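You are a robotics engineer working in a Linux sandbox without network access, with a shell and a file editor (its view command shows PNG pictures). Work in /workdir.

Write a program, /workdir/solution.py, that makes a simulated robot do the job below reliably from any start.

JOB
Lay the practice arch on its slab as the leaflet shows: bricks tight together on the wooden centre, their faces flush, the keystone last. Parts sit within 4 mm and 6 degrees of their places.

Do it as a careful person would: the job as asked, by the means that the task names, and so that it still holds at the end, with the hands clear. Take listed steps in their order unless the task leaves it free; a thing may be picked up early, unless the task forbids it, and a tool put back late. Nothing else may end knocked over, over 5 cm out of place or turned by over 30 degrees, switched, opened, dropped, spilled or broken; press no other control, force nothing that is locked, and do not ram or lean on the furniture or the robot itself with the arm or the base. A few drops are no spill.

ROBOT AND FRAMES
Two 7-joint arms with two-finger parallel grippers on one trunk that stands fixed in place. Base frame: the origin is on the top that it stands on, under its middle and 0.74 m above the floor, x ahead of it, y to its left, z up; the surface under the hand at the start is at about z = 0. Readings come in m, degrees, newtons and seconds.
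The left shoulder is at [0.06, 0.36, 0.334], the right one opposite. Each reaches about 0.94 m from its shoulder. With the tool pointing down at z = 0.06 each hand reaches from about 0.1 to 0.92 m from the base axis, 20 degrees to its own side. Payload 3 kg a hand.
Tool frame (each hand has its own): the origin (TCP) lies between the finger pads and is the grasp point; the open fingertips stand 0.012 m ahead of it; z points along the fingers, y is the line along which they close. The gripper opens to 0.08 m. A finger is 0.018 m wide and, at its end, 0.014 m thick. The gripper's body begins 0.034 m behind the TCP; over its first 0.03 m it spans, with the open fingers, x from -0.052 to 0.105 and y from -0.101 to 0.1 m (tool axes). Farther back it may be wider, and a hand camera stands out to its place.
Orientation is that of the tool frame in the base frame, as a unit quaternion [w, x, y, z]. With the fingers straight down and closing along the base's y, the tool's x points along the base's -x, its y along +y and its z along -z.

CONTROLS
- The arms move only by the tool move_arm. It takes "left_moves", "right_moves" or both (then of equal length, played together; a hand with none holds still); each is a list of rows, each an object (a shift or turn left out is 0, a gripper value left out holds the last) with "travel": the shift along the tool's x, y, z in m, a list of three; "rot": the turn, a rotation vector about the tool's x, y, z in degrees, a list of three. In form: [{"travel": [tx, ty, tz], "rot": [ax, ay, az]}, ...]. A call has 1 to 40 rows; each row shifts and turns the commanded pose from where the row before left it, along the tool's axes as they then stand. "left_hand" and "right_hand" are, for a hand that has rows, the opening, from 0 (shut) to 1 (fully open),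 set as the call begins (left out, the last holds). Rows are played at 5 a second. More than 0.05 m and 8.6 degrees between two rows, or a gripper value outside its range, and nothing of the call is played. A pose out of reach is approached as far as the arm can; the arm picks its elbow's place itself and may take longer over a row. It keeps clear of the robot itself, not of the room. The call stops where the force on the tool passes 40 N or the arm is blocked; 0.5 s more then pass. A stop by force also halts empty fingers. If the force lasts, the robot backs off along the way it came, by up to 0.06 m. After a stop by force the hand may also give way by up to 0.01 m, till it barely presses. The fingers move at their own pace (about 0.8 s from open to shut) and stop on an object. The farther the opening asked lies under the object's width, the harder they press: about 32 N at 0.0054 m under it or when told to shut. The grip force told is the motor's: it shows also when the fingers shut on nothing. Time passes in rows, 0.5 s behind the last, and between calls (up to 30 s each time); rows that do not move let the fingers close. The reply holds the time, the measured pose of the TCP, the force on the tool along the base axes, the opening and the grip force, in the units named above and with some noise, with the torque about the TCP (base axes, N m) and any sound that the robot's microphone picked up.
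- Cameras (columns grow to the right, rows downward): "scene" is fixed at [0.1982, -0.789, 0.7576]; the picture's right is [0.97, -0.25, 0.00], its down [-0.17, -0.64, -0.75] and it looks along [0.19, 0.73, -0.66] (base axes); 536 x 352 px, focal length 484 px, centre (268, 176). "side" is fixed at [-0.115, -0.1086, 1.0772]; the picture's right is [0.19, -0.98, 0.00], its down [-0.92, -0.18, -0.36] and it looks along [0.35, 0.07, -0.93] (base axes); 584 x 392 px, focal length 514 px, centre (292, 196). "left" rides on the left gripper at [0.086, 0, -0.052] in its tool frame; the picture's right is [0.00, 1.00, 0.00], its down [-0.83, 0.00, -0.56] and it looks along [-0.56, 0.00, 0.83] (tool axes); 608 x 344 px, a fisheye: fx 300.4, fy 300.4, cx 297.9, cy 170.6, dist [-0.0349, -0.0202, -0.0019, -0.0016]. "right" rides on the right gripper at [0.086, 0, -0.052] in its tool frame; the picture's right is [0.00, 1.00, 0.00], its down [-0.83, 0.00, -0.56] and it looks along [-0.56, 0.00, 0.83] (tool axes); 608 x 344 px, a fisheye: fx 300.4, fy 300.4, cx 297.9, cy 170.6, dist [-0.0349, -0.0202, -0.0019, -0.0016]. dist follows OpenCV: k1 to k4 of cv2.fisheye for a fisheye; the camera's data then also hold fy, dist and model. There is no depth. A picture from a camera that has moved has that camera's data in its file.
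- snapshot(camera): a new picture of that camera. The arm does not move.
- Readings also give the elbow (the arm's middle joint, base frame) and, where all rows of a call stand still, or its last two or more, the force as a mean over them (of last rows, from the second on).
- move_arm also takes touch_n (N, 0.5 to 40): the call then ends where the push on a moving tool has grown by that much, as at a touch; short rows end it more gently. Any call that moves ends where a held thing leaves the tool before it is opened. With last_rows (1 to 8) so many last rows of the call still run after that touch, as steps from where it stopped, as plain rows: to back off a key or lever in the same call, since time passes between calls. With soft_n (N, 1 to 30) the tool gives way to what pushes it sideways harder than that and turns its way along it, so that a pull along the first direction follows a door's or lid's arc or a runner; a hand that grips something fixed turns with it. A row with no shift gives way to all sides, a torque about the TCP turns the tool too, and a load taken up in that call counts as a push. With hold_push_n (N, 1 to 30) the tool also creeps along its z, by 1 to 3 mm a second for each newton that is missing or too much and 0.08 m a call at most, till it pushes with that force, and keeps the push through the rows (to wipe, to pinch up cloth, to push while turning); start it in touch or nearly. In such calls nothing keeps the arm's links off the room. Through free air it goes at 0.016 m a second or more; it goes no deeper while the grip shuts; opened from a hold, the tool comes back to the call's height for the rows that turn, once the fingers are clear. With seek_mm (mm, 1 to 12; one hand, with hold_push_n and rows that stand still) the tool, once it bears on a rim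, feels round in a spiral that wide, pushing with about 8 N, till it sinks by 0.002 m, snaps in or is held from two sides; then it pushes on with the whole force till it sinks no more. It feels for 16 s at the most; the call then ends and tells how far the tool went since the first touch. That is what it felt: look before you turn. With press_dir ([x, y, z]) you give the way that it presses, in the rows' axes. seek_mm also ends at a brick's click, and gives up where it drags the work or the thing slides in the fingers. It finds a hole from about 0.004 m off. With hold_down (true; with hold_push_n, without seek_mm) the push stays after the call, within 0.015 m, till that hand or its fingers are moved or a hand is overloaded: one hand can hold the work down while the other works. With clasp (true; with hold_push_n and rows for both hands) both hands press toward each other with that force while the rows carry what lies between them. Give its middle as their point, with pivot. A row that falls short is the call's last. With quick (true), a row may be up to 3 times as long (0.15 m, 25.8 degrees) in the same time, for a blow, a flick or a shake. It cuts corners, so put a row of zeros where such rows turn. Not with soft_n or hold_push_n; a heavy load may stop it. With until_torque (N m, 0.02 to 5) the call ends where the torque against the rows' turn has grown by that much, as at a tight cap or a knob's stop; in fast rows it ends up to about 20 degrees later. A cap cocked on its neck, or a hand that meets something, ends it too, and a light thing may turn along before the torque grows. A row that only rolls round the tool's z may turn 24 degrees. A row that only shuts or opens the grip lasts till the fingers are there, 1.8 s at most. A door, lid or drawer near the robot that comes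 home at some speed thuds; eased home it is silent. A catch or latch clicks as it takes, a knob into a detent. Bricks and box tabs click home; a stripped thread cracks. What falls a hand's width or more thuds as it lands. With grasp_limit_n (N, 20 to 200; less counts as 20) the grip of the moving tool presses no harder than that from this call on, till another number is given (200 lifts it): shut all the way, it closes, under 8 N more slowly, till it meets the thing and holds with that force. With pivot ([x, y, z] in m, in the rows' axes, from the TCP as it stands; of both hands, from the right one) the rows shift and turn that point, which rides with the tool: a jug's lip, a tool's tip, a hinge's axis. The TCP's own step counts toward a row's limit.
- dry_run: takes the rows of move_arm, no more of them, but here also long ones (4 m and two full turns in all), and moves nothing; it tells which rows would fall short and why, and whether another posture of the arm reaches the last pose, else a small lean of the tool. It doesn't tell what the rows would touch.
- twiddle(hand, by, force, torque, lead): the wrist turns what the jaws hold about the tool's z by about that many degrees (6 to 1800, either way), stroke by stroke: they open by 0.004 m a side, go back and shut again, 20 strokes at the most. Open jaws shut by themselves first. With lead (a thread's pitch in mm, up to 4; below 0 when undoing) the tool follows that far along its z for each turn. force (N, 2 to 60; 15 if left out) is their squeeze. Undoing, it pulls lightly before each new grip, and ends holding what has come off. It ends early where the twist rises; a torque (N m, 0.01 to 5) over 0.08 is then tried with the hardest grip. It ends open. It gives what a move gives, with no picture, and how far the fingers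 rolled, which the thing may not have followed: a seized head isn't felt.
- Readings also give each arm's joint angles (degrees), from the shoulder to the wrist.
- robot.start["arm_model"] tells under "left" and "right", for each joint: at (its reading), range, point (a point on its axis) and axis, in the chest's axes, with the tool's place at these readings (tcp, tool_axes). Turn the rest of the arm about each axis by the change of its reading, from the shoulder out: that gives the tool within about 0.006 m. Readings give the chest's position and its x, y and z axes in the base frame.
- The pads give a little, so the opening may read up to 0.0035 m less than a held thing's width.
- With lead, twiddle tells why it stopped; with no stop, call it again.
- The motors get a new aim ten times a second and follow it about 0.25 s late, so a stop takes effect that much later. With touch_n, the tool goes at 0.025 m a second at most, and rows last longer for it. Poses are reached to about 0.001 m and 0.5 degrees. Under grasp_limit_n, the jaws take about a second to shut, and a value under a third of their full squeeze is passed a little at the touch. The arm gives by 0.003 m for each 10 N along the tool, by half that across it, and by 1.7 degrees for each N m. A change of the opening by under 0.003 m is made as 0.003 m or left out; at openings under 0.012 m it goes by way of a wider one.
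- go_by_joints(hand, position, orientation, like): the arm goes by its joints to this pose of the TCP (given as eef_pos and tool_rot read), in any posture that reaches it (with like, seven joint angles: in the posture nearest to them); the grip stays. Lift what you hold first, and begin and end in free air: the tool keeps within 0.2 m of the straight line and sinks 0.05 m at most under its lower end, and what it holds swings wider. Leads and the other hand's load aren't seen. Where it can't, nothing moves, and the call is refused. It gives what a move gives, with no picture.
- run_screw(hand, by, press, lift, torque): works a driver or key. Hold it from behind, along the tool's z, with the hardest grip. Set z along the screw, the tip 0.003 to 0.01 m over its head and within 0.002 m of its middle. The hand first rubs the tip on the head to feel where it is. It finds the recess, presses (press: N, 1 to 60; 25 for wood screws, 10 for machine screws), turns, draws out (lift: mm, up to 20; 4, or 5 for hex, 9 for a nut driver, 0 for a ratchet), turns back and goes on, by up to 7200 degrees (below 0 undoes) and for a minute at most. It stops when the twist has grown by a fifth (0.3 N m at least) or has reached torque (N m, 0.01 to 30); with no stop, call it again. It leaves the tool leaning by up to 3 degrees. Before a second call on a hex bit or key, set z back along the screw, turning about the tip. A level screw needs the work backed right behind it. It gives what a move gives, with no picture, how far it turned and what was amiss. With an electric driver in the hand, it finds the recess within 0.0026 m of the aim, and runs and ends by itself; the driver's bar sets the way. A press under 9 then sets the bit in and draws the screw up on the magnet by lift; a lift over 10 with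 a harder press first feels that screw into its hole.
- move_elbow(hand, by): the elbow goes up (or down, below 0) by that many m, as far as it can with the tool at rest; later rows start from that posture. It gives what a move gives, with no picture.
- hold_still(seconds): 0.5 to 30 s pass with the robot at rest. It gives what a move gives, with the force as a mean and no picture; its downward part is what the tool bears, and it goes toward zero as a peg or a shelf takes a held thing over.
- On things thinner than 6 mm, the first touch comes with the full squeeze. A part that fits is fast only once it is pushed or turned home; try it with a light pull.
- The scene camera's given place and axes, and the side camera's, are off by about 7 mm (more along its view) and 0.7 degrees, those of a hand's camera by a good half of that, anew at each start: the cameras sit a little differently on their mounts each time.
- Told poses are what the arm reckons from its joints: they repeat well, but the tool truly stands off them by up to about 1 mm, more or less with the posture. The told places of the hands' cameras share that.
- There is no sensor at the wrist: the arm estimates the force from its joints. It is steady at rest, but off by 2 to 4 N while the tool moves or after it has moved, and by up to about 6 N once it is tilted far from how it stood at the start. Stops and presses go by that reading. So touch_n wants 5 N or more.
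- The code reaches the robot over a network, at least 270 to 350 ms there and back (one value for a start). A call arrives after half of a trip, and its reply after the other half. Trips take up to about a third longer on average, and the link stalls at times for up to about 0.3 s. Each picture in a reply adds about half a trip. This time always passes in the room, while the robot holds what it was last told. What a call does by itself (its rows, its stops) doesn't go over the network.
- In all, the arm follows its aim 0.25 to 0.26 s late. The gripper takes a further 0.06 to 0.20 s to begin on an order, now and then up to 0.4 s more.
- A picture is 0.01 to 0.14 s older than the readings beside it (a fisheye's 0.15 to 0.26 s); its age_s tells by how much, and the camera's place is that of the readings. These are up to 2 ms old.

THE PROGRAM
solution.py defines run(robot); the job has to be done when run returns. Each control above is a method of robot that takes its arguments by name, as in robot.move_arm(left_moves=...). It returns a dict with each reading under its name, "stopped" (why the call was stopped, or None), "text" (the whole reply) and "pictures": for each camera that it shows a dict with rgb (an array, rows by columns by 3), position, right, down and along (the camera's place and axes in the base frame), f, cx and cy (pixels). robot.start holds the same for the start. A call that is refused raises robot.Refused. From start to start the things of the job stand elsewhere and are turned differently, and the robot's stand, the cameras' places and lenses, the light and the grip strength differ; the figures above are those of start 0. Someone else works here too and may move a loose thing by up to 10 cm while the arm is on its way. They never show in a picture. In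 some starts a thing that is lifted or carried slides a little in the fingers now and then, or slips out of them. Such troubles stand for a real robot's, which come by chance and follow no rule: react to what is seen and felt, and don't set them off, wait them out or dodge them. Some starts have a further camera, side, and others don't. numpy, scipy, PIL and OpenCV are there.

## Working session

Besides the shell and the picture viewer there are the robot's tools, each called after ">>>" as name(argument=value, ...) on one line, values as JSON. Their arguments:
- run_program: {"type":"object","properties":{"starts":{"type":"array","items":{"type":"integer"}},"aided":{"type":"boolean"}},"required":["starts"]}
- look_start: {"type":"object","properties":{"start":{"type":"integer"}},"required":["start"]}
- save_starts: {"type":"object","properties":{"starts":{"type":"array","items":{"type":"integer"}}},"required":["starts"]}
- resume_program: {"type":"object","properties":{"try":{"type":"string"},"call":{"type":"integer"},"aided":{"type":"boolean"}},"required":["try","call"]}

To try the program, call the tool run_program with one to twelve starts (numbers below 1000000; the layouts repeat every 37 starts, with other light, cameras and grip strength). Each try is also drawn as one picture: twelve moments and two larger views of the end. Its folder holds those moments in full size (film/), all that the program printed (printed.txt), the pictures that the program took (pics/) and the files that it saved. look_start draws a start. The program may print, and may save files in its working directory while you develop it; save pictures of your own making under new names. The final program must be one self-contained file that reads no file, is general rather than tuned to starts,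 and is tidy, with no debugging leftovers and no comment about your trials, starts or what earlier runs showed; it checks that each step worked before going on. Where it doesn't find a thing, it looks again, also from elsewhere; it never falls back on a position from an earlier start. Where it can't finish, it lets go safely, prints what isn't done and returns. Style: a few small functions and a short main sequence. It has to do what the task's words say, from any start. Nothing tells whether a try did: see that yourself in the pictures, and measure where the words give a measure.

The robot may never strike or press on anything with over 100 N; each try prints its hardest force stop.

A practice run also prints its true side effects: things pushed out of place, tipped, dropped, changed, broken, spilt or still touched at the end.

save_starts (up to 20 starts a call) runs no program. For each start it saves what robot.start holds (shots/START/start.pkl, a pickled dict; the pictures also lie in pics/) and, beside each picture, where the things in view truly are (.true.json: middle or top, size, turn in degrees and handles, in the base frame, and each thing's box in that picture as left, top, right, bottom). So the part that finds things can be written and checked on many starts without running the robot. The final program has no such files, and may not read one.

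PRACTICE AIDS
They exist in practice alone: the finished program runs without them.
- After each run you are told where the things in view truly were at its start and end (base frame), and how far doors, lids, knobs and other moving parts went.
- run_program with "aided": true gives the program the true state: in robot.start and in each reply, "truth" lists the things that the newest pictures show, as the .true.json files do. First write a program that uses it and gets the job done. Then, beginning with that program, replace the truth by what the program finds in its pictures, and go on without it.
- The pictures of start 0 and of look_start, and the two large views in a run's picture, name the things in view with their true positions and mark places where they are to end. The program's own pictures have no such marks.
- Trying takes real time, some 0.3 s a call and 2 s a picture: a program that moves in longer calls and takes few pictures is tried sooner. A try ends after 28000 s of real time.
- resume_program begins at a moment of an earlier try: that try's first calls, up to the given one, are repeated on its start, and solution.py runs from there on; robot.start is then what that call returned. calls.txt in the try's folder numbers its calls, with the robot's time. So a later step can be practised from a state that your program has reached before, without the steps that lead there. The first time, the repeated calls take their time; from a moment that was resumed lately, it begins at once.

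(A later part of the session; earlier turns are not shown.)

>>> run_program(starts=[98,100,108,109,110,81,91,92,76,87,97,88])

```text
start 98: the program ran to its end; ended at 880 s after 496 calls; force stops 0; side effects: none; picture: runs/026_start98/film.png
truly, at the start (base frame, m): arch slab middle [0.335, -0.009, 0.045], turned -97.0 degrees; arch centre middle [0.473, -0.093, 0.034], turned -81.0 degrees; pier brick middle [0.392, 0.294, 0.017], turned -103.0 degrees; skewback middle [0.502, 0.287, 0.019], turned 16.0 degrees; pier brick middle [0.511, -0.416, 0.017], turned -152.0 degrees; skewback middle [0.09, -0.164, 0.019], turned 2.0 degrees; arch brick middle [0.101, 0.151, 0.028], turned -83.0 degrees; arch brick middle [0.187, 0.044, 0.028], turned -99.0 degrees; arch brick middle [0.19, -0.048, 0.028], turned 16.0 degrees; arch brick middle [0.264, -0.316, 0.028], turned 170.0 degrees; arch brick middle [0.114, -0.038, 0.028], turned 125.0 degrees; arch brick middle [0.218, -0.225, 0.028], turned -90.0 degrees; keystone middle [0.4, -0.258, 0.036], turned -95.0 degrees; leaflet middle [0.637, 0.004, 0.133], turned -86.0 degrees; filling collar middle [0.377, 0.41, 0.01], turned 0.0 degrees; wing nut middle [0.372, 0.505, 0.012], turned -10.0 degrees
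truly, at the end (base frame, m): arch slab middle [0.335, -0.009, 0.045], turned -97.0 degrees; arch centre middle [0.335, -0.01, 0.061], turned -97.0 degrees; pier brick middle [0.351, 0.111, 0.044], turned 83.0 degrees; skewback middle [0.321, -0.13, 0.08], turned -97.0 degrees; pier brick middle [0.321, -0.13, 0.044], turned -97.0 degrees; skewback middle [0.351, 0.111, 0.08], turned 84.0 degrees; arch brick middle [0.339, 0.022, 0.118], turned -98.0 degrees; arch brick middle [0.348, 0.079, 0.09], turned 84.0 degrees; arch brick middle [0.342, 0.053, 0.107], turned -97.0 degrees; arch brick middle [0.324, -0.098, 0.09], turned -97.0 degrees; arch brick middle [0.328, -0.072, 0.107], turned -97.0 degrees; arch brick middle [0.331, -0.041, 0.118], turned -98.0 degrees; keystone middle [0.335, -0.009, 0.13], turned -98.0 degrees; mould wall middle [0.467, 0.59, 0.025], turned 92.0 degrees; leaflet middle [0.641, 0.715, 0.133], turned -90.0 degrees; wing nut middle [0.372, 0.505, 0.012], turned -10.0 degrees
the pier is no longer where it was
The arch is laid.

start 100: the program ran to its end; ended at 881 s after 496 calls; force stops 0; side effects: none; picture: runs/026_start100/film.png
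truly, at the start (base frame, m): arch slab middle [0.348, -0.006, 0.045], turned -88.0 degrees; arch centre middle [0.469, -0.016, 0.034], turned -94.0 degrees; pier brick middle [0.225, 0.04, 0.017], turned 165.0 degrees; skewback middle [0.225, 0.233, 0.019], turned -160.0 degrees; pier brick middle [0.458, -0.338, 0.017], turned -62.0 degrees; skewback middle [0.482, -0.235, 0.019], turned -162.0 degrees; arch brick middle [0.162, -0.044, 0.028], turned 166.0 degrees; arch brick middle [0.49, 0.111, 0.028], turned -94.0 degrees; arch brick middle [0.497, 0.268, 0.028], turned -174.0 degrees; arch brick middle [0.135, -0.229, 0.028], turned 21.0 degrees; arch brick middle [0.23, -0.198, 0.028], turned -139.0 degrees; arch brick middle [0.233, -0.407, 0.028], turned -125.0 degrees; keystone middle [0.504, -0.157, 0.036], turned 153.0 degrees; leaflet middle [0.646, -0.029, 0.133], turned -90.0 degrees; filling collar middle [0.377, 0.41, 0.01], turned 0.0 degrees
truly, at the end (base frame, m): arch slab middle [0.348, -0.006, 0.045], turned -88.0 degrees; arch centre middle [0.348, -0.005, 0.061], turned -88.0 degrees; pier brick middle [0.355, -0.126, 0.044], turned -88.0 degrees; skewback middle [0.344, 0.116, 0.08], turned 92.0 degrees; pier brick middle [0.344, 0.116, 0.044], turned 92.0 degrees; skewback middle [0.353, -0.126, 0.08], turned -87.0 degrees; arch brick middle [0.352, -0.094, 0.09], turned -88.0 degrees; arch brick middle [0.348, 0.057, 0.108], turned -88.0 degrees; arch brick middle [0.346, 0.084, 0.091], turned -88.0 degrees; arch brick middle [0.35, -0.037, 0.118], turned 92.0 degrees; arch brick middle [0.352, -0.067, 0.107], turned 92.0 degrees; arch brick middle [0.348, 0.027, 0.118], turned 92.0 degrees; keystone middle [0.348, -0.005, 0.13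], turned 92.0 degrees; mould wall middle [0.467, 0.59, 0.025], turned 92.0 degrees; leaflet middle [0.641, 0.715, 0.133], turned -90.0 degrees; wing nut middle [0.372, 0.505, 0.012], turned -10.0 degrees
The arch is laid.

start 108: the program ran to its end; ended at 906 s after 506 calls; force stops 0; side effects: none; picture: runs/026_start108/film.png
truly, at the start (base frame, m): arch slab middle [0.373, -0.011, 0.045], turned -90.0 degrees; arch centre middle [0.491, -0.027, 0.034], turned -90.0 degrees; pier brick middle [0.513, 0.227, 0.017], turned -137.0 degrees; skewback middle [0.287, 0.317, 0.019], turned -42.0 degrees; pier brick middle [0.524, -0.377, 0.017], turned 111.0 degrees; skewback middle [0.231, -0.042, 0.019], turned -42.0 degrees; arch brick middle [0.101, 0.042, 0.028], turned -20.0 degrees; arch brick middle [0.387, 0.326, 0.028], turned -125.0 degrees; arch brick middle [0.098, 0.185, 0.028], turned -100.0 degrees; arch brick middle [0.204, -0.274, 0.028], turned 50.0 degrees; arch brick middle [0.402, -0.298, 0.028], turned 15.0 degrees; arch brick middle [0.319, -0.43, 0.028], turned 75.0 degrees; keystone middle [0.049, -0.188, 0.036], turned -80.0 degrees; leaflet middle [0.634, -0.045, 0.133], turned -92.0 degrees; filling collar middle [0.377, 0.41, 0.01], turned 0.0 degrees
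truly, at the end (base frame, m): arch slab middle [0.373, -0.011, 0.045], turned -90.0 degrees; arch centre middle [0.373, -0.01, 0.061], turned -90.0 degrees; pier brick middle [0.373, 0.11, 0.044], turned 90.0 degrees; skewback middle [0.372, 0.111, 0.08], turned 90.0 degrees; pier brick middle [0.372, -0.132, 0.044], turned -90.0 degrees; skewback middle [0.373, -0.132, 0.08], turned -90.0 degrees; arch brick middle [0.373, 0.052, 0.108], turned -90.0 degrees; arch brick middle [0.372, 0.079, 0.091], turned -90.0 degrees; arch brick middle [0.372, 0.021, 0.118], turned -90.0 degrees; arch brick middle [0.372, -0.073, 0.107], turned 90.0 degrees; arch brick middle [0.373, -0.1, 0.09], turned -90.0 degrees; arch brick middle [0.372, -0.043, 0.118], turned 90.0 degrees; keystone middle [0.372, -0.011, 0.13], turned -90.0 degrees; mould wall middle [0.467, 0.59, 0.025], turned 92.0 degrees; leaflet middle [0.641, 0.715, 0.133], turned -90.0 degrees; wing nut middle [0.372, 0.505, 0.012], turned -10.0 degrees
the skewback is no longer where it was
The arch is laid.

start 109: the program ran to its end; ended at 925 s after 527 calls; force stops 0; side effects: none; picture: runs/026_start109/film.png
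truly, at the start (base frame, m): arch slab middle [0.382, 0.082, 0.045], turned -85.0 degrees; arch centre middle [0.495, -0.016, 0.034], turned -86.0 degrees; pier brick middle [0.063, 0.128, 0.017], turned -170.0 degrees; skewback middle [0.188, 0.139, 0.019], turned -66.0 degrees; pier brick middle [0.25, -0.151, 0.017], turned 125.0 degrees; skewback middle [0.161, -0.025, 0.019], turned -154.0 degrees; arch brick middle [0.351, 0.345, 0.028], turned -96.0 degrees; arch brick middle [0.142, 0.235, 0.028], turned 19.0 degrees; arch brick middle [0.48, 0.36, 0.028], turned -144.0 degrees; arch brick middle [0.474, -0.27, 0.028], turned -93.0 degrees; arch brick middle [0.169, -0.223, 0.028], turned -1.0 degrees; arch brick middle [0.256, -0.305, 0.028], turned -67.0 degrees; keystone middle [0.389, -0.174, 0.036], turned 168.0 degrees; leaflet middle [0.641, 0.075, 0.133], turned -90.0 degrees; filling collar middle [0.377, 0.51, 0.01], turned 0.0 degrees; wing nut middle [0.372, 0.605, 0.012], turned -10.0 degrees
truly, at the end (base frame, m): arch slab middle [0.382, 0.082, 0.045], turned -85.0 degrees; arch centre middle [0.382, 0.083, 0.061], turned -86.0 degrees; pier brick middle [0.392, -0.039, 0.044], turned -85.0 degrees; skewback middle [0.392, -0.038, 0.08], turned -85.0 degrees; pier brick middle [0.372, 0.204, 0.044], turned 95.0 degrees; skewback middle [0.373, 0.203, 0.08], turned 95.0 degrees; arch brick middle [0.378, 0.145, 0.108], turned 95.0 degrees; arch brick middle [0.384, 0.051, 0.118], turned 95.0 degrees; arch brick middle [0.388, -0.006, 0.09], turned -85.0 degrees; arch brick middle [0.375, 0.172, 0.09], turned -85.0 degrees; arch brick middle [0.388, 0.021, 0.108], turned 95.0 degrees; arch brick middle [0.379, 0.115, 0.118], turned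 -85.0 degrees; keystone middle [0.381, 0.083, 0.13], turned 95.0 degrees; mould wall middle [0.467, 0.69, 0.025], turned 92.0 degrees; filling collar middle [0.377, 0.51, 0.01], turned 0.0 degrees; wing nut middle [0.372, 0.605, 0.012], turned -10.0 degrees
the brick is no longer where it was
The arch is laid.

start 110: the program ran to its end; ended at 790 s after 469 calls; force stops 0; side effects: none; picture: runs/026_start110/film.png
truly, at the start (base frame, m): arch slab middle [0.353, 0.034, 0.045], turned -88.0 degrees; arch centre middle [0.475, 0.026, 0.034], turned -80.0 degrees; pier brick middle [0.46, 0.275, 0.017], turned -95.0 degrees; skewback middle [0.323, 0.363, 0.019], turned 53.0 degrees; pier brick middle [0.214, -0.265, 0.017], turned -148.0 degrees; skewback middle [0.461, -0.131, 0.019], turned -83.0 degrees; arch brick middle [0.224, 0.299, 0.028], turned 94.0 degrees; arch brick middle [0.083, 0.126, 0.028], turned 93.0 degrees; arch brick middle [0.193, 0.071, 0.028], turned -144.0 degrees; arch brick middle [0.199, 0.162, 0.028], turned 97.0 degrees; arch brick middle [0.233, -0.096, 0.028], turned -146.0 degrees; arch brick middle [0.245, -0.004, 0.028], turned 72.0 degrees; keystone middle [0.516, -0.25, 0.036], turned -100.0 degrees; leaflet middle [0.644, 0.081, 0.133], turned -90.0 degrees; filling collar middle [0.377, 0.51, 0.01], turned 0.0 degrees; wing nut middle [0.372, 0.605, 0.012], turned -10.0 degrees
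truly, at the end (base frame, m): arch slab middle [0.353, 0.034, 0.045], turned -88.0 degrees; arch centre middle [0.353, 0.034, 0.061], turned -88.0 degrees; pier brick middle [0.349, 0.156, 0.044], turned 92.0 degrees; skewback middle [0.357, -0.087, 0.08], turned -88.0 degrees; pier brick middle [0.356, -0.087, 0.044], turned -88.0 degrees; skewback middle [0.349, 0.155, 0.08], turned 92.0 degrees; arch brick middle [0.352, 0.067, 0.118], turned 92.0 degrees; arch brick middle [0.357, -0.028, 0.108], turned 92.0 degrees; arch brick middle [0.35, 0.123, 0.09], turned 92.0 degrees; arch brick middle [0.352, 0.097, 0.107], turned 92.0 degrees; arch brick middle [0.357, -0.055, 0.091], turned 92.0 degrees; arch brick middle [0.354, 0.003, 0.119], turned -88.0 degrees; keystone middle [0.353, 0.035, 0.13], turned -89.0 degrees; mould wall middle [0.467, 0.69, 0.025], turned 92.0 degrees; filling collar middle [0.377, 0.51, 0.01], turned 0.0 degrees; wing nut middle [0.372, 0.605, 0.012], turned -10.0 degrees
The arch is laid.

start 81: the program ran to its end; ended at 866 s after 493 calls; force stops 0; side effects: none; picture: runs/026_start81/film.png
truly, at the start (base frame, m): arch slab middle [0.325, -0.011, 0.045], turned -98.0 degrees; arch centre middle [0.449, -0.063, 0.034], turned -87.0 degrees; pier brick middle [0.463, 0.128, 0.017], turned 174.0 degrees; skewback middle [0.147, 0.199, 0.019], turned 1.0 degrees; pier brick middle [0.477, -0.382, 0.017], turned -70.0 degrees; skewback middle [0.065, -0.108, 0.019], turned -73.0 degrees; arch brick middle [0.181, 0.051, 0.028], turned -61.0 degrees; arch brick middle [0.459, 0.233, 0.028], turned -172.0 degrees; arch brick middle [0.352, 0.233, 0.028], turned -127.0 degrees; arch brick middle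 [0.319, -0.246, 0.028], turned 80.0 degrees; arch brick middle [0.081, -0.21, 0.028], turned -89.0 degrees; arch brick middle [0.249, -0.349, 0.028], turned -130.0 degrees; keystone middle [0.451, -0.225, 0.036], turned 35.0 degrees; leaflet middle [0.641, -0.025, 0.133], turned -90.0 degrees
truly, at the end (base frame, m): arch slab middle [0.325, -0.011, 0.045], turned -98.0 degrees; arch centre middle [0.325, -0.011, 0.061], turned -98.0 degrees; pier brick middle [0.342, 0.109, 0.044], turned 82.0 degrees; skewback middle [0.308, -0.13, 0.08], turned -99.0 degrees; pier brick middle [0.309, -0.131, 0.044], turned -99.0 degrees; skewback middle [0.342, 0.109, 0.08], turned 81.0 degrees; arch brick middle [0.335, 0.051, 0.107], turned -98.0 degrees; arch brick middle [0.312, -0.099, 0.091], turned -99.0 degrees; arch brick middle [0.339, 0.078, 0.09], turned 82.0 degrees; arch brick middle [0.316, -0.072, 0.108], turned -99.0 degrees; arch brick middle [0.329, 0.021, 0.118], turned -98.0 degrees; arch brick middle [0.321, -0.043, 0.118], turned -98.0 degrees; keystone middle [0.325, -0.011, 0.13], turned 82.0 degrees; mould wall middle [0.467, 0.59, 0.025], turned 92.0 degrees; leaflet middle [0.641, 0.715, 0.133], turned -90.0 degrees; wing nut middle [0.372, 0.505, 0.012], turned -10.0 degrees
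the pier is no longer where it was
The arch is laid.

start 91: the program ran to its end; ended at 1045 s after 551 calls; force stops 0; side effects: none; picture: runs/026_start91/film.png
truly, at the start (base frame, m): arch slab middle [0.318, 0.023, 0.045], turned 90.0 degrees; arch centre middle [0.423, 0.075, 0.034], turned -84.0 degrees; pier brick middle [0.54, 0.382, 0.017], turned -14.0 degrees; skewback middle [0.207, 0.326, 0.019], turned -96.0 degrees; pier brick middle [0.179, -0.048, 0.017], turned 104.0 degrees; skewback middle [0.305, -0.265, 0.019], turned 73.0 degrees; arch brick middle [0.052, 0.126, 0.028], turned 114.0 degrees; arch brick middle [0.28, 0.253, 0.028], turned -47.0 degrees; arch brick middle [0.426, 0.315, 0.028], turned 66.0 degrees; arch brick middle [0.162, 0.078, 0.028], turned -110.0 degrees; arch brick middle [0.387, -0.226, 0.028], turned 62.0 degrees; arch brick middle [0.205, -0.235, 0.028], turned -29.0 degrees; keystone middle [0.197, -0.161, 0.036], turned 15.0 degrees; leaflet middle [0.573, 0.032, 0.133], turned -90.0 degrees; filling collar middle [0.327, 0.51, 0.01], turned 0.0 degrees; wing nut middle [0.322, 0.605, 0.012], turned -10.0 degrees
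truly, at the end (base frame, m): arch slab middle [0.318, 0.023, 0.045], turned 90.0 degrees; arch centre middle [0.318, 0.022, 0.061], turned -90.0 degrees; pier brick middle [0.319, -0.099, 0.044], turned -89.0 degrees; skewback middle [0.318, 0.144, 0.08], turned 92.0 degrees; pier brick middle [0.317, 0.144, 0.044], turned 90.0 degrees; skewback middle [0.319, -0.099, 0.08], turned -90.0 degrees; arch brick middle [0.318, 0.054, 0.118], turned 90.0 degrees; arch brick middle [0.318, 0.085, 0.107], turned -89.0 degrees; arch brick middle [0.318, -0.04, 0.108], turned 90.0 degrees; arch brick middle [0.318, 0.112, 0.09], turned 91.0 degrees; arch brick middle [0.32, -0.067, 0.091], turned -90.0 degrees; arch brick middle [0.318, -0.01, 0.118], turned 90.0 degrees; keystone middle [0.318, 0.022, 0.13], turned 90.0 degrees; mould wall middle [0.417, 0.69, 0.025], turned 92.0 degrees; filling collar middle [0.327, 0.51, 0.01], turned 0.0 degrees; wing nut middle [0.322, 0.605, 0.012], turned -10.0 degrees
the skewback has slipped from the fingers
the keystone is no longer where it was
The arch is laid.

start 92: the program ran to its end; ended at 905 s after 502 calls; force stops 0; side effects: none; picture: runs/026_start92/film.png
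truly, at the start (base frame, m): arch slab middle [0.373, -0.06, 0.045], turned -91.0 degrees; arch centre middle [0.474, -0.025, 0.034], turned -88.0 degrees; pier brick middle [0.367, 0.188, 0.017], turned -8.0 degrees; skewback middle [0.258, 0.211, 0.019], turned 73.0 degrees; pier brick middle [0.213, -0.125, 0.017], turned 56.0 degrees; skewback middle [0.42, -0.32, 0.019], turned -112.0 degrees; arch brick middle [0.14, 0.1, 0.028], turned 117.0 degrees; arch brick middle [0.179, 0.209, 0.028], turned -37.0 degrees; arch brick middle [0.449, 0.314, 0.028], turned -67.0 degrees; arch brick middle [0.326, -0.381, 0.028], turned -22.0 degrees; arch brick middle [0.118, -0.108, 0.028], turned -129.0 degrees; arch brick middle [0.125, 0.025, 0.028], turned 66.0 degrees; keystone middle [0.315, -0.279, 0.036], turned -6.0 degrees; leaflet middle [0.618, -0.007, 0.133], turned -89.0 degrees
truly, at the end (base frame, m): arch slab middle [0.373, -0.06, 0.045], turned -91.0 degrees; arch centre middle [0.373, -0.06, 0.061], turned -91.0 degrees; pier brick middle [0.371, -0.182, 0.044], turned -91.0 degrees; skewback middle [0.374, 0.061, 0.08], turned 89.0 degrees; pier brick middle [0.374, 0.06, 0.044], turned 89.0 degrees; skewback middle [0.371, -0.182, 0.08], turned -91.0 degrees; arch brick middle [0.373, -0.123, 0.107], turned -91.0 degrees; arch brick middle [0.373, 0.002, 0.107], turned -91.0 degrees; arch brick middle [0.372, 0.029, 0.091], turned -91.0 degrees; arch brick middle [0.373, -0.028, 0.118], turned 89.0 degrees; arch brick middle [0.371, -0.15, 0.09], turned 89.0 degrees; arch brick middle [0.373, -0.093, 0.118], turned 89.0 degrees; keystone middle [0.373, -0.06, 0.13], turned 89.0 degrees; mould wall middle [0.467, 0.59, 0.025], turned 91.0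 degrees; leaflet middle [0.641, 0.715, 0.133], turned -90.0 degrees; wing nut middle [0.372, 0.505, 0.012], turned -10.0 degrees
The arch is laid.

start 76: the program ran to its end; ended at 1463 s after 800 calls; force stops 1, the hardest at 40 N; side effects: none; picture: runs/026_start76/film.png
truly, at the start (base frame, m): arch slab middle [0.352, -0.032, 0.045], turned -91.0 degrees; arch centre middle [0.465, -0.028, 0.034], turned -83.0 degrees; pier brick middle [0.421, 0.258, 0.017], turned -49.0 degrees; skewback middle [0.188, 0.274, 0.019], turned 51.0 degrees; pier brick middle [0.143, -0.218, 0.017], turned 157.0 degrees; skewback middle [0.475, -0.201, 0.019], turned 26.0 degrees; arch brick middle [0.336, 0.21, 0.028], turned -15.0 degrees; arch brick middle [0.45, 0.155, 0.028], turned -9.0 degrees; arch brick middle [0.208, 0.023, 0.028], turned 110.0 degrees; arch brick middle [0.214, -0.072, 0.028], turned 51.0 degrees; arch brick middle [0.382, -0.445, 0.028], turned -64.0 degrees; arch brick middle [0.31, -0.364, 0.028], turned 105.0 degrees; keystone middle [0.659, -0.205, 0.036], turned -59.0 degrees; leaflet middle [0.63, 0.083, 0.133], turned -90.0 degrees; filling collar middle [0.377, 0.41, 0.01], turned 0.0 degrees; wing nut middle [0.372, 0.505, 0.012], turned -10.0 degrees
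truly, at the end (base frame, m): arch slab middle [0.352, -0.031, 0.045], turned -91.0 degrees; arch centre middle [0.352, -0.03, 0.061], turned -91.0 degrees; pier brick middle [0.351, -0.153, 0.044], turned -92.0 degrees; skewback middle [0.352, 0.09, 0.08], turned 89.0 degrees; pier brick middle [0.352, 0.09, 0.044], turned 89.0 degrees; skewback middle [0.35, -0.152, 0.08], turned -91.0 degrees; arch brick middle [0.352, 0.002, 0.118], turned 89.0 degrees; arch brick middle [0.351, -0.12, 0.09], turned 89.0 degrees; arch brick middle [0.352, -0.062, 0.118], turned 89.0 degrees; arch brick middle [0.353, 0.059, 0.091], turned 89.0 degrees; arch brick middle [0.352, 0.032, 0.108], turned -91.0 degrees; arch brick middle [0.35, -0.093, 0.107], turned 89.0 degrees; keystone middle [0.353, -0.03, 0.13], turned -91.0 degrees; mould wall middle [0.467, 0.59, 0.025], turned 92.0 degrees; leaflet middle [0.641, 0.715, 0.133], turned -90.0 degrees; wing nut middle [0.372, 0.505, 0.012], turned -10.0 degrees
the left arm was held up on its way
the hand did not get to the brick
The arch is laid.

start 87: the program ran to its end; ended at 1049 s after 572 calls; force stops 0; side effects: none; picture: runs/026_start87/film.png
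truly, at the start (base frame, m): arch slab middle [0.22, 0.109, 0.045], turned -1.0 degrees; arch centre middle [0.485, -0.066, 0.034], turned -81.0 degrees; pier brick middle [0.503, 0.263, 0.017], turned -180.0 degrees; skewback middle [0.459, 0.158, 0.019], turned 96.0 degrees; pier brick middle [0.505, -0.34, 0.017], turned 136.0 degrees; skewback middle [0.327, -0.023, 0.019], turned 23.0 degrees; arch brick middle [0.255, -0.121, 0.028], turned -172.0 degrees; arch brick middle [0.24, 0.302, 0.028], turned 83.0 degrees; arch brick middle [0.371, 0.264, 0.028], turned -161.0 degrees; arch brick middle [0.102, -0.159, 0.028], turned 161.0 degrees; arch brick middle [0.231, -0.408, 0.028], turned 116.0 degrees; arch brick middle [0.262, -0.273, 0.028], turned 40.0 degrees; keystone middle [0.409, -0.197, 0.036], turned -142.0 degrees; leaflet middle [0.647, -0.021, 0.133], turned -89.0 degrees; filling collar middle [0.377, 0.41, 0.01], turned 0.0 degrees; wing nut middle [0.372, 0.505, 0.012], turned -10.0 degrees
truly, at the end (base frame, m): arch slab middle [0.22, 0.109, 0.045], turned -1.0 degrees; arch centre middle [0.219, 0.109, 0.061], turned -2.0 degrees; pier brick middle [0.099, 0.111, 0.044], turned 178.0 degrees; skewback middle [0.341, 0.105, 0.08], turned -1.0 degrees; pier brick middle [0.342, 0.105, 0.044], turned -1.0 degrees; skewback middle [0.099, 0.111, 0.08], turned 178.0 degrees; arch brick middle [0.309, 0.107, 0.09], turned 179.0 degrees; arch brick middle [0.187, 0.109, 0.118], turned 178.0 degrees; arch brick middle [0.282, 0.106, 0.107], turned 179.0 degrees; arch brick middle [0.251, 0.107, 0.118], turned -1.0 degrees; arch brick middle [0.13, 0.111, 0.091], turned 178.0 degrees; arch brick middle [0.157, 0.11, 0.108], turned -2.0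 degrees; keystone middle [0.219, 0.108, 0.13], turned 178.0 degrees; mould wall middle [0.467, 0.59, 0.025], turned 91.0 degrees; leaflet middle [0.641, 0.715, 0.133], turned -90.0 degrees; wing nut middle [0.372, 0.505, 0.012], turned -10.0 degrees
the centre is no longer where it was
the pier is not held as planned
the pier did not stay where it was put
The arch is laid.

start 97: the program ran to its end; ended at 1081 s after 598 calls; force stops 1, the hardest at 40 N; side effects: none; picture: runs/026_start97/film.png
truly, at the start (base frame, m): arch slab middle [0.362, -0.525, 0.045], turned -90.0 degrees; arch centre middle [0.18, -0.524, 0.034], turned 47.0 degrees; pier brick middle [0.445, -0.287, 0.017], turned -163.0 degrees; skewback middle [0.228, -0.187, 0.019], turned -151.0 degrees; pier brick middle [0.139, -0.837, 0.017], turned 98.0 degrees; skewback middle [0.473, -0.857, 0.019], turned 164.0 degrees; arch brick middle [0.475, -0.447, 0.028], turned -98.0 degrees; arch brick middle [0.237, -0.4, 0.028], turned -81.0 degrees; arch brick middle [0.396, -0.202, 0.028], turned -7.0 degrees; arch brick middle [0.486, -0.723, 0.028], turned 69.0 degrees; arch brick middle [0.164, -0.66, 0.028], turned 178.0 degrees; arch brick middle [0.408, -0.76, 0.028], turned -173.0 degrees; keystone middle [0.242, -0.706, 0.036], turned -148.0 degrees; mould wall middle [0.467, 0.09, 0.025], turned 92.0 degrees; wing nut middle [0.372, 0.005, 0.012], turned -10.0 degrees; leaflet middle [0.641, 0.215, 0.133], turned -90.0 degrees
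truly, at the end (base frame, m): arch slab middle [0.362, -0.525, 0.045], turned -90.0 degrees; arch centre middle [0.362, -0.525, 0.061], turned 90.0 degrees; pier brick middle [0.362, -0.647, 0.044], turned -90.0 degrees; skewback middle [0.363, -0.404, 0.08], turned 90.0 degrees; pier brick middle [0.361, -0.404, 0.044], turned 90.0 degrees; skewback middle [0.363, -0.647, 0.08], turned -90.0 degrees; arch brick middle [0.362, -0.493, 0.118], turned 90.0 degrees; arch brick middle [0.362, -0.463, 0.108], turned -90.0 degrees; arch brick middle [0.362, -0.436, 0.091], turned -90.0 degrees; arch brick middle [0.362, -0.558, 0.118], turned -90.0 degrees; arch brick middle [0.362, -0.588, 0.107], turned 90.0 degrees; arch brick middle [0.363, -0.615, 0.09], turned -90.0 degrees; keystone middle [0.362, -0.526, 0.13], turned -90.0 degrees; leaflet middle [0.632, -0.527, 0.133], turned -91.0 degrees; cell cover middle [0.464, 0.515, 0.02], turned -93.0 degrees; cell cover middle [0.372, 0.518, 0.02], turned -89.0 degrees
the right arm was held up on its way
the brick is no longer where it was
The arch is laid.

start 88: the program ran to its end; ended at 916 s after 519 calls; force stops 0; side effects: none; picture: runs/026_start88/film.png
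truly, at the start (base frame, m): arch slab middle [0.373, -0.043, 0.045], turned -89.0 degrees; arch centre middle [0.476, 0.076, 0.034], turned -91.0 degrees; pier brick middle [0.477, 0.214, 0.017], turned -9.0 degrees; skewback middle [0.172, -0.068, 0.019], turned 166.0 degrees; pier brick middle [0.459, -0.394, 0.017], turned -69.0 degrees; skewback middle [0.499, -0.26, 0.019], turned 101.0 degrees; arch brick middle [0.402, 0.325, 0.028], turned 8.0 degrees; arch brick middle [0.176, 0.161, 0.028], turned -157.0 degrees; arch brick middle [0.292, 0.322, 0.028], turned 94.0 degrees; arch brick middle [0.154, -0.254, 0.028], turned 161.0 degrees; arch brick middle [0.353, -0.32, 0.028], turned -145.0 degrees; arch brick middle [0.273, -0.262, 0.028], turned -37.0 degrees; keystone middle [0.271, -0.113, 0.036], turned -6.0 degrees; leaflet middle [0.641, -0.025, 0.133], turned -90.0 degrees; filling collar middle [0.377, 0.41, 0.01], turned 0.0 degrees; wing nut middle [0.372, 0.505, 0.012], turned -10.0 degrees
truly, at the end (base frame, m): arch slab middle [0.373, -0.043, 0.045], turned -89.0 degrees; arch centre middle [0.372, -0.042, 0.061], turned -89.0 degrees; pier brick middle [0.374, -0.164, 0.044], turned -89.0 degrees; skewback middle [0.373, 0.079, 0.08], turned 91.0 degrees; pier brick middle [0.372, 0.078, 0.044], turned 91.0 degrees; skewback middle [0.375, -0.164, 0.08], turned -89.0 degrees; arch brick middle [0.372, 0.047, 0.091], turned -89.0 degrees; arch brick middle [0.374, -0.105, 0.107], turned -89.0 degrees; arch brick middle [0.372, 0.02, 0.108], turned 91.0 degrees; arch brick middle [0.375, -0.075, 0.118], turned 90.0 degrees; arch brick middle [0.374, -0.132, 0.09], turned -89.0 degrees; arch brick middle [0.373, -0.01, 0.118],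 turned 91.0 degrees; keystone middle [0.373, -0.043, 0.13], turned -90.0 degrees; mould wall middle [0.467, 0.59, 0.025], turned 92.0 degrees; leaflet middle [0.641, 0.715, 0.133], turned -90.0 degrees; wing nut middle [0.372, 0.505, 0.012], turned -10.0 degrees
the skewback is no longer where it was
The arch is laid.
```

```bash
cd /workdir; ls runs/026_start76 runs/026_start76/film; ls runs/026_start76/pics | wc -l; grep -n -i "stop\|force" runs/026_start76/calls.txt | head; head -c 1500 runs/026_start76/calls.txt; echo; grep -n -i "stop" runs/026_start97/calls.txt | head
```

```text
runs/026_start76:
calls.txt
film
film.png
pics
printed.txt
solution.py

runs/026_start76/film:
00_0s.png
01_37s.png
02_101s.png
03_163s.png
04_230s.png
05_350s.png
06_485s.png
07_691s.png
08_900s.png
09_1110s.png
10_1298s.png
11_1463s.png
340
1 1.5 s move_arm
2 2.9 s move_arm
3 5.9 s go_by_joints
4 8.5 s go_by_joints
5 11.5 s go_by_joints
6 13.7 s go_by_joints
7 15.0 s hold_still
8 15.3 s snapshot
9 18.1 s go_by_joints
10 20.5 s go_by_joints
11 21.8 s hold_still
12 22.1 s snapshot
13 25.1 s go_by_joints
14 26.4 s hold_still
15 26.7 s snapshot
16 29.3 s go_by_joints
17 30.6 s hold_still
18 31.0 s snapshot
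19 35.3 s go_by_joints
20 36.6 s hold_still
21 36.9 s snapshot
22 39.4 s go_by_joints
23 41.9 s go_by_joints
24 44.1 s go_by_joints
25 46.0 s go_by_joints
26 47.3 s hold_still
27 47.6 s snapshot
28 50.4 s go_by_joints
29 52.8 s go_by_joints
30 54.1 s hold_still
31 54.5 s snapshot
32 57.5 s go_by_joints
33 58.8 s hold_still
34 59.1 s snapshot
35 61.8 s go_by_joints
36 63.1 s hold_still
37 63.5 s snapshot
38 67.8 s go_by_joints
39 69.1 s hold_still
40 69.4 s snapshot
41 101.4 s move_arm
42 103.9 s go_by_joints
43 105.3 s go_by_joints
44 106.6 s hold_still
45 107.0 s snapshot
46 110.6 s move_arm
47 111.9 s hold_still
48 112.2 s snapshot
49 114.9 s move_arm
50 116.5 s move_arm
51 117.9 s move_arm
52 119.2 s hold_still
53 119.5 s snapshot
54 121.4 s go_by_joints
55 125.0 s go_by_joints
56 126.3 s hold_still
57 126.6 s snapshot
58 128.0 s go_by_joints
59 131.1 s go_by_joints
60 132.3 s go_by_joints
61 133.7 s hold_still
62 134.0 s snapshot
63 136.4 s move_arm
64 137.7 s hold_still
65 138.0 s snapshot
66 139.4 s move_arm
67 140.8 s move_arm
68 142.4 s move_arm
69 144.2 s move_arm
70 145.5 s hold_still
71 145.8 s snapshot
```

View /workdir/runs/026_start76/film.png

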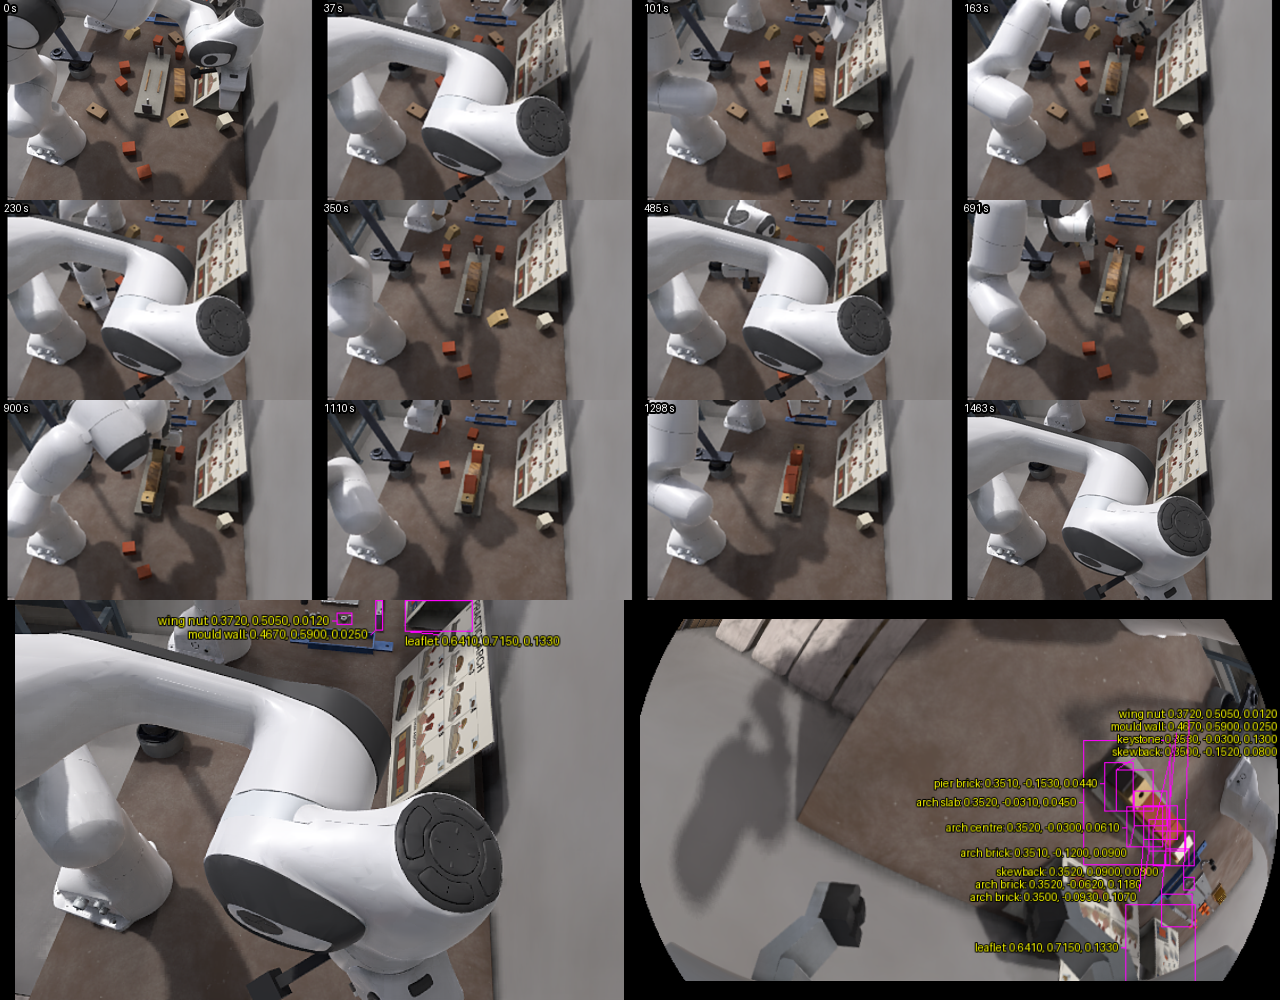

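```bash
cd /workdir && cat > seq.py <<'E'
import sys,glob,json,re,numpy as np
d='runs/'+sys.argv[1]; C=[l.split() for l in open(d+'/calls.txt')]
P=sorted(glob.glob(d+'/pics/*.json')); P=[p for p in P if not p.split('/')[-1].startswith('000') and 'true' not in p]
k=0; line=''; last=0
a,b=(int(sys.argv[2]),int(sys.argv[3])) if len(sys.argv)>2 else (0,9999)
for c in C:
    n,t,name=int(c[0]),float(c[1]),c[3]
    if name=='snapshot':
        j=json.load(open(P[k])); 
        if a<=n<=b: print(line,'| c%d %.0fs'%(n,t),P[k].split('/')[-1][:-5],np.round(j['position'],2).tolist())
        k+=1; line=''
    elif name!='hold_still': line+=name[0].upper()+('(%.0f)'%(t-last) if t-last>8 else '')
    last=t
E
ls runs/026_start76/pics | head -8; python seq.py 026_start76 | awk '{printf "%s ;; ", $0} END{print ""}' | sed 's/, /,/g; s/0\././g' | fold -w 4000
```

```text
000_left.json
000_left.png
000_right.json
000_right.png
000_scene.json
000_scene.png
000_side.json
000_side.png
MMGGGG | c8 15s 010_left [.42,.55,.45] ;; GG | c12 22s 015_left [.42,.55,.4] ;; G | c15 27s 019_left [.4,.33,.45] ;; G | c18 31s 023_left [.42,.12,.4] ;; G | c21 37s 027_left [.42,.08,.45] ;; GGGG | c27 48s 035_right [.42,-.55,.45] ;; GG | c31 54s 040_right [.42,-.55,.4] ;; G | c34 59s 044_right [.4,-.33,.45] ;; G | c37 64s 047_right [.42,-.12,.4] ;; G | c40 69s 051_right [.42,-.08,.45] ;; M(32)GG | c45 107s 057_right [.47,-.09,.21] ;; M | c48 112s 061_right [.47,-.1,.15] ;; MMM | c53 120s 067_right [.47,-.1,.16] ;; GG | c57 127s 072_right [.15,-.03,.22] ;; GGG | c62 134s 078_right [.35,-.11,.18] ;; M | c65 138s 082_right [.35,-.11,.15] ;; MMMM | c71 146s 089_right [.35,-.09,.24] ;; MGGG | c77 156s 096_right [.47,.24,.2] ;; M | c80 161s 099_right [.47,.22,.14] ;; MMM | c85 168s 105_right [.47,.21,.16] ;; GGG |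 c90 176s 111_right [.14,-.03,.22] ;; GGG | c95 184s 117_right [.35,-.22,.21] ;; M | c98 187s 120_right [.35,-.22,.2] ;; MMMMMM | c106 199s 129_right [.36,-.2,.23] ;; MGGGG | c113 218s 138_left [.27,-.21,.18] ;; M | c116 223s 141_left [.27,-.21,.12] ;; MMMMMGG | c125 243s 152_right [.17,-.05,.33] ;; G | c128 247s 155_right [.15,-.17,.33] ;; G | c131 250s 158_right [.22,-.22,.33] ;; M(32)G | c135 286s 163_right [.18,-.12,.21] ;; M | c138 292s 166_right [.17,-.12,.15] ;; MMM | c143 299s 172_right [.16,-.13,.16] ;; GGG | c148 307s 177_right [.12,.13,.16] ;; MMM | c153 315s 183_right [.14,.13,.21] ;; MGGGG | c160 328s 190_right [.18,-.17,.19] ;; M | c163 334s 194_right [.13,-.17,.15] ;; MMM | c168 342s 199_right [.1,-.17,.17] ;; GGGGGGG | c177 360s 209_right [.15,-.21,.18] ;; MMM | c182 369s 214_right [.19,-.15,.19] ;; MGGG | c188 379s 221_left [.19,-.15,.18] ;; M | c191 384s 224_left [.19,-.15,.12] ;; MMM | c196 392s 230_left [.19,-.15,.13] ;; GGG | c201 399s 235_left [.14,-.03,.22] ;; GMMMMMMMMMMMMMMMGGG | c222 433s 260_left [.47,.26,.33] ;; G | c225 439s 264_left [.25,.13,.33] ;; G | c228 443s 267_left [.34,.07,.33] ;; GG | c232 450s 271_left [.18,-.04,.13] ;; MMM | c237 459s 276_left [.18,-.04,.18] ;; MGGGG | c244 471s 284_left [.21,-.19,.19] ;; M | c247 476s 287_left [.21,-.2,.13] ;; MMM | c252 484s 292_left [.21,-.2,.14] ;; GGG | c257 494s 298_left [.15,-.03,.22] ;; GGG | c262 501s 303_left [.35,.17,.2] ;; M | c265 504s 306_left [.35,.17,.19] ;; MMMMMM | c273 517s 315_left [.35,.16,.22] ;; MG | c277 524s 319_left [.41,-.23,.18] ;; M | c280 530s 322_left [.41,-.23,.12] ;; MMM | c285 537s 327_left [.41,-.23,.13] ;; GG | c289 543s 332_left [.15,-.03,.22] ;; GGG | c294 551s 337_left [.35,-.07,.18] ;; M | c297 554s 340_left [.35,-.07,.18] ;; MMMMM | c304 564s 347_left [.35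,-.07,.24] ;; M(11)GGGGG | c312 587s 356_right [.32,.28,.15] ;; M | c315 592s 359_right [.3,.28,.09] ;; MMMMMGGGG | c326 616s 371_left [.29,.25,.33] ;; G | c329 620s 374_left [.15,.12,.33] ;; G | c332 623s 377_left [.24,.08,.33] ;; M(32)GGGG | c339 666s 385_right [.28,.13,.19] ;; M | c342 671s 388_right [.28,.13,.13] ;; MMM | c347 678s 393_right [.28,.13,.14] ;; GGG | c352 688s 398_right [.12,.1,.14] ;; MMM | c357 696s 404_right [.12,.1,.19] ;; MG | c361 708s 408_right [.37,.2,.18] ;; M | c364 713s 411_right [.38,.2,.12] ;; MMM | c369 720s 416_right [.38,.2,.13] ;; GGG | c374 728s 422_right [.29,.2,.13] ;; MMM | c379 736s 427_right [.29,.2,.18] ;; M(9)G | c383 749s 431_right [.31,.21,.15] ;; M | c386 755s 434_right [.29,.22,.09] ;; MMMMMGGGG | c397 776s 446_left [.24,.22,.33] ;; G | c400 780s 449_left [.15,.16,.33] ;; G | c403 784s 452_left [.19,.05,.33] ;; M(21)GGGG | c410 817s 460_right [.27,.18,.15] ;; M | c413 823s 463_right [.25,.18,.09] ;; MMM | c418 831s 468_right [.23,.17,.11] ;; GGG | c423 836s 473_right [.33,.23,.11] ;; MMM | c428 846s 478_right [.36,.23,.15] ;; MG | c432 851s 482_right [.31,.23,.19] ;; M | c435 856s 486_right [.31,.23,.12] ;; MMM | c440 863s 491_right [.31,.23,.14] ;; GG | c444 871s 495_right [.15,-.03,.22] ;; GGG | c449 883s 500_right [.35,.2,.19] ;; M | c452 886s 503_right [.35,.2,.18] ;; MMM | c457 892s 508_right [.35,.2,.19] 
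;; M | c460 896s 511_right [.36,.2,.18] ;; MMMMM | c467 905s 519_right [.35,.2,.25] ;; MGG | c472 915s 524_right [.3,.17,.18] ;; M | c475 920s 527_right [.29,.16,.12] ;; MMM | c480 927s 532_right [.28,.16,.13] ;; GG | c484 936s 536_right [.15,-.03,.22] ;; GGG | c489 943s 541_right [.35,.06,.24] ;; M | c492 948s 545_right [.35,.03,.2] ;; MMMM | c498 956s 551_right [.35,.07,.28] ;; MGGGGG | c506 971s 559_left [.39,.17,.2] ;; M | c509 976s 562_left [.38,.17,.14] ;; MMM | c514 984s 567_left [.37,.17,.15] ;; GGG | c519 990s 572_left [.14,-.03,.22] ;; GGGG | c525 1003s 579_left [.35,-.27,.15] ;; M | c528 1007s 582_left [.35,-.24,.11] ;; MMMM | c534 1015s 588_left [.35,-.28,.19] ;; MGGG | c540 1028s 594_left [.28,-.26,.18] ;; M | c543 1034s 597_left [.28,-.27,.12] ;; MMM | c548 1041s 602_left [.29,-.27,.13] ;; GGG | c553 1048s 607_left [.14,-.03,.22] ;; GGG | c558 1056s 613_left [.35,-.06,.25] ;; M | c561 1061s 616_left [.35,-.03,.21] ;; MMMM | c567 1070s 622_left [.35,-.06,.29] ;; MGGGGG | c575 1084s 630_right [.43,-.54,.18] ;; M | c578 1090s 633_right [.42,-.53,.12] ;; MMM | c583 1097s 638_right [.42,-.53,.13] ;; GGGGGG | c591 1113s 647_right [.15,-.03,.22] ;; GGG | c596 1121s 652_right [.36,.0,.25] ;; M | c599 1126s 655_right [.35,-.02,.21] ;; MMMM | c605 1133s 661_right [.35,.0,.29] ;; MGGGG | c612 1146s 668_right [.23,-.04,.2] ;; M | c615 1151s 671_right [.23,-.04,.14] ;; MMM | c620 1158s 676_right [.23,-.05,.16] ;; GG | c624 1164s 680_right [.14,-.03,.22] ;; GGG | c629 1172s 686_right [.35,-.17,.24] ;; M | c632 1177s 689_right [.35,-.16,.19] ;; MMMM | c638 1185s 695_right [.35,-.16,.28] ;; MGGG | c644 1196s 701_left [.32,.36,.18] ;; M | c647 1202s 704_left [.31,.32,.14] ;; MMMGG | c654 1212s 711_left [.36,.39,.33] ;; G | c657 1216s 714_left [.19,.2,.33] ;; G | c660 1220s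 717_left [.36,.17,.33] ;; MGG | c665 1229s 722_left [.35,.43,.13] ;; M | c668 1234s 726_left [.34,.4,.08] ;; MMM | c673 1243s 731_left [.33,.39,.09] ;; GGGGG | c680 1258s 738_left [.31,.28,.2] ;; MMM | c685 1267s 743_left [.39,.31,.2] ;; MGGGG | c692 1283s 750_right [.22,.25,.19] ;; M | c695 1289s 753_right [.22,.25,.13] ;; MMM | c700 1296s 758_right [.22,.25,.14] ;; GG | c704 1302s 763_right [.14,-.02,.22] ;; GGG | c709 1311s 768_right [.35,-.05,.26] ;; M | c712 1316s 771_right [.35,-.06,.21] ;; MMMM | c718 1323s 777_right [.35,-.04,.3] ;; GG | c722 1329s 781_right [.42,.08,.33] ;; G | c725 1334s 784_right [.25,.05,.33] ;; G | c728 1338s 787_right [.34,-.16,.33] ;; M(11)GGG | c734 1356s 793_right [.55,-.3,.17] ;; M | c737 1361s 796_right [.56,-.29,.11] ;; MMM | c742 1369s 802_right [.58,-.28,.13] ;; GGGG | c748 1379s 808_right [.6,-.34,.12] ;; MMM | c753 1388s 813_right [.6,-.37,.16] ;; MG | c757 1395s 817_right [.68,-.27,.2] ;; M | c760 1400s 820_right [.68,-.25,.14] ;; MMM | c765 1408s 825_right [.68,-.24,.15] ;; GGGG | c771 1421s 831_right [.15,-.03,.22] ;; GGG | c776 1429s 836_right [.35,-.12,.27] ;; M | c779 1434s 839_right [.35,-.12,.22] ;; MMMM | c785 1442s 846_right [.35,-.12,.3] ;; G | c788 1447s 849_right [.42,.08,.33] ;; G | c791 1451s 852_right [.24,.05,.33] ;; G | c794 1455s 855_right [.34,-.16,.33] ;; 
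```

```bash
cd /workdir && sed -n 200,222p runs/026_start76/calls.txt; python seq.py 026_start97 | grep -n "MMMMM.*G\|GM" ; cat runs/026_start76/printed.txt
```

```text
200 399.0 s hold_still
201 399.3 s snapshot
202 401.3 s go_by_joints
203 403.2 s move_arm
204 404.9 s move_arm
205 406.5 s move_arm
206 408.1 s move_arm
207 409.7 s move_arm
208 411.7 s move_arm
209 413.4 s move_arm
210 415.1 s move_arm
211 417.1 s move_arm
212 418.9 s move_arm
213 420.6 s move_arm
214 421.8 s move_arm
215 423.3 s move_arm
216 424.6 s move_arm
217 426.0 s move_arm
218 427.5 s go_by_joints
219 429.5 s go_by_joints
220 431.6 s go_by_joints
221 432.9 s hold_still
222 433.2 s snapshot
27:GGMMMMMMMGG | c128 256s 156_right [0.51, -0.5, 0.33]
the left arm was held up on its way
the hand did not get to the brick
The arch is laid.
```

```bash
cd /workdir && python seq.py 026_start97 90 150; sed -n 112,128p runs/026_start97/calls.txt; cp solution.py final_v8.py; cat > solution.py <<'E'
import numpy as np
def run(robot):
    s=robot.start
    print(s.get("text"))
    for c in ("scene","side","left","right"):
        try: robot.snapshot(camera=c)
        except Exception as e: print(c,e)
E
```

```text
M | c92 193s 113_right [0.36, -0.45, 0.15]
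MMMM | c98 201s 120_right [0.36, -0.46, 0.24]
MG | c102 208s 125_right [0.13, -0.79, 0.2]
M | c105 215s 128_right [0.13, -0.78, 0.14]
MMM | c110 223s 134_right [0.13, -0.77, 0.16]
GGG | c115 232s 140_right [0.51, -0.53, 0.22]
GGMMMMMMMGG | c128 256s 156_right [0.51, -0.5, 0.33]
GG | c132 263s 161_right [0.28, -0.62, 0.33]
G | c135 268s 164_right [0.38, -0.68, 0.33]
GG | c139 276s 169_right [0.51, -0.53, 0.22]
GGGG | c145 289s 175_right [0.36, -0.32, 0.19]
M | c148 293s 179_right [0.36, -0.32, 0.19]
112 227.7 s go_by_joints
113 230.8 s go_by_joints
114 232.1 s hold_still
115 232.5 s snapshot
116 234.8 s go_by_joints
117 237.4 s go_by_joints
118 239.4 s move_arm
119 240.9 s move_arm
120 242.7 s move_arm
121 244.8 s move_arm
122 246.2 s move_arm
123 247.9 s move_arm
124 249.4 s move_arm
125 251.3 s go_by_joints
126 254.0 s go_by_joints
127 255.6 s hold_still
128 255.9 s snapshot
```

>>> resume_program(try="026_start76", call=216)

```text
start 76: the program ran to its end; ended at 425 s after 4 calls; force stops 1, the hardest at 40 N; side effects: arch pier1 is still touched; picture: runs/027_start76/film.png
truly, at the start (base frame, m): arch slab middle [0.352, -0.032, 0.045], turned -91.0 degrees; arch centre middle [0.465, -0.028, 0.034], turned -83.0 degrees; pier brick middle [0.421, 0.258, 0.017], turned -49.0 degrees; skewback middle [0.188, 0.274, 0.019], turned 51.0 degrees; pier brick middle [0.143, -0.218, 0.017], turned 157.0 degrees; skewback middle [0.475, -0.201, 0.019], turned 26.0 degrees; arch brick middle [0.336, 0.21, 0.028], turned -15.0 degrees; arch brick middle [0.45, 0.155, 0.028], turned -9.0 degrees; arch brick middle [0.208, 0.023, 0.028], turned 110.0 degrees; arch brick middle [0.214, -0.072, 0.028], turned 51.0 degrees; arch brick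 middle [0.382, -0.445, 0.028], turned -64.0 degrees; arch brick middle [0.31, -0.364, 0.028], turned 105.0 degrees; keystone middle [0.659, -0.205, 0.036], turned -59.0 degrees; leaflet middle [0.63, 0.083, 0.133], turned -90.0 degrees; filling collar middle [0.377, 0.41, 0.01], turned 0.0 degrees; wing nut middle [0.372, 0.505, 0.012], turned -10.0 degrees
truly, at the end (base frame, m): arch slab middle [0.352, -0.032, 0.045], turned -91.0 degrees; arch centre middle [0.352, -0.031, 0.061], turned -91.0 degrees; pier brick middle [0.351, -0.153, 0.044], turned -92.0 degrees; skewback middle [0.188, 0.274, 0.019], turned 51.0 degrees; pier brick middle [0.356, 0.206, 0.065], turned 85.0 degrees; skewback middle [0.475, -0.201, 0.019], turned 26.0 degrees; arch brick middle [0.3, 0.221, 0.016], turned -18.0 degrees; arch brick middle [0.45, 0.155, 0.028], turned -9.0 degrees; arch brick middle [0.208, 0.023, 0.028], turned 110.0 degrees; arch brick middle [0.196, 0.128, 0.028], turned 0.0 degrees; arch brick middle [0.382, -0.445, 0.028], turned -64.0 degrees; arch brick middle [0.31, -0.364, 0.028], turned 105.0 degrees; keystone middle [0.659, -0.205, 0.036], turned -59.0 degrees; filling collar middle [0.377, 0.41, 0.01], turned 0.0 degrees; leaflet middle [0.63, 0.083, 0.133], turned -90.0 degrees; wing nut middle [0.372, 0.505, 0.012], turned -10.0 degrees
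time: 423.4
left_eef_pos: [0.355, 0.2009, 0.0781]
left_tool_rot: [0.225, -0.644, 0.7, 0.209]
left_wrist_force: [-0.8, -0.5, -0.7]
left_moment: [-0.33, 0.04, 0.45]
left_width: 0.0459
left_grasp_force: 26.0
left_joint angles: [80.1, 12.2, -39.3, 152.8, -30.7, 44.1, -207.6]
left_elbow: [0.134, 0.2422, 0.629]
right_eef_pos: [0.4767, -0.5477, 0.3877]
right_tool_rot: [-0.075, -0.326, 0.941, 0.058]
right_wrist_force: [-0.5, 0.3, -1.7]
right_moment: [-0.17, -0.11, 0.01]
right_width: 0.0591
right_grasp_force: 0.1
right_joint angles: [42.5, -23.2, -58.2, 120.1, -18.4, 84.3, -46.1]
right_elbow: [0.045, -0.4692, 0.642]
left joints allow a turn about the tool's z of: [0.0, -330.0]
chest position: [-0.0001, -0.0001, 0.334]
chest axes: [[1.0, 0.0, 0.0], [0.0, 1.0, 0.0], [0.0, 0.0, 1.0]]
stops so far: 1, the hardest at 40 N
stopped in row 2 (left hand): the force on the tool passed its limit at 40 N (the readings are from after the stop); the commanded pose is now the measured one
```

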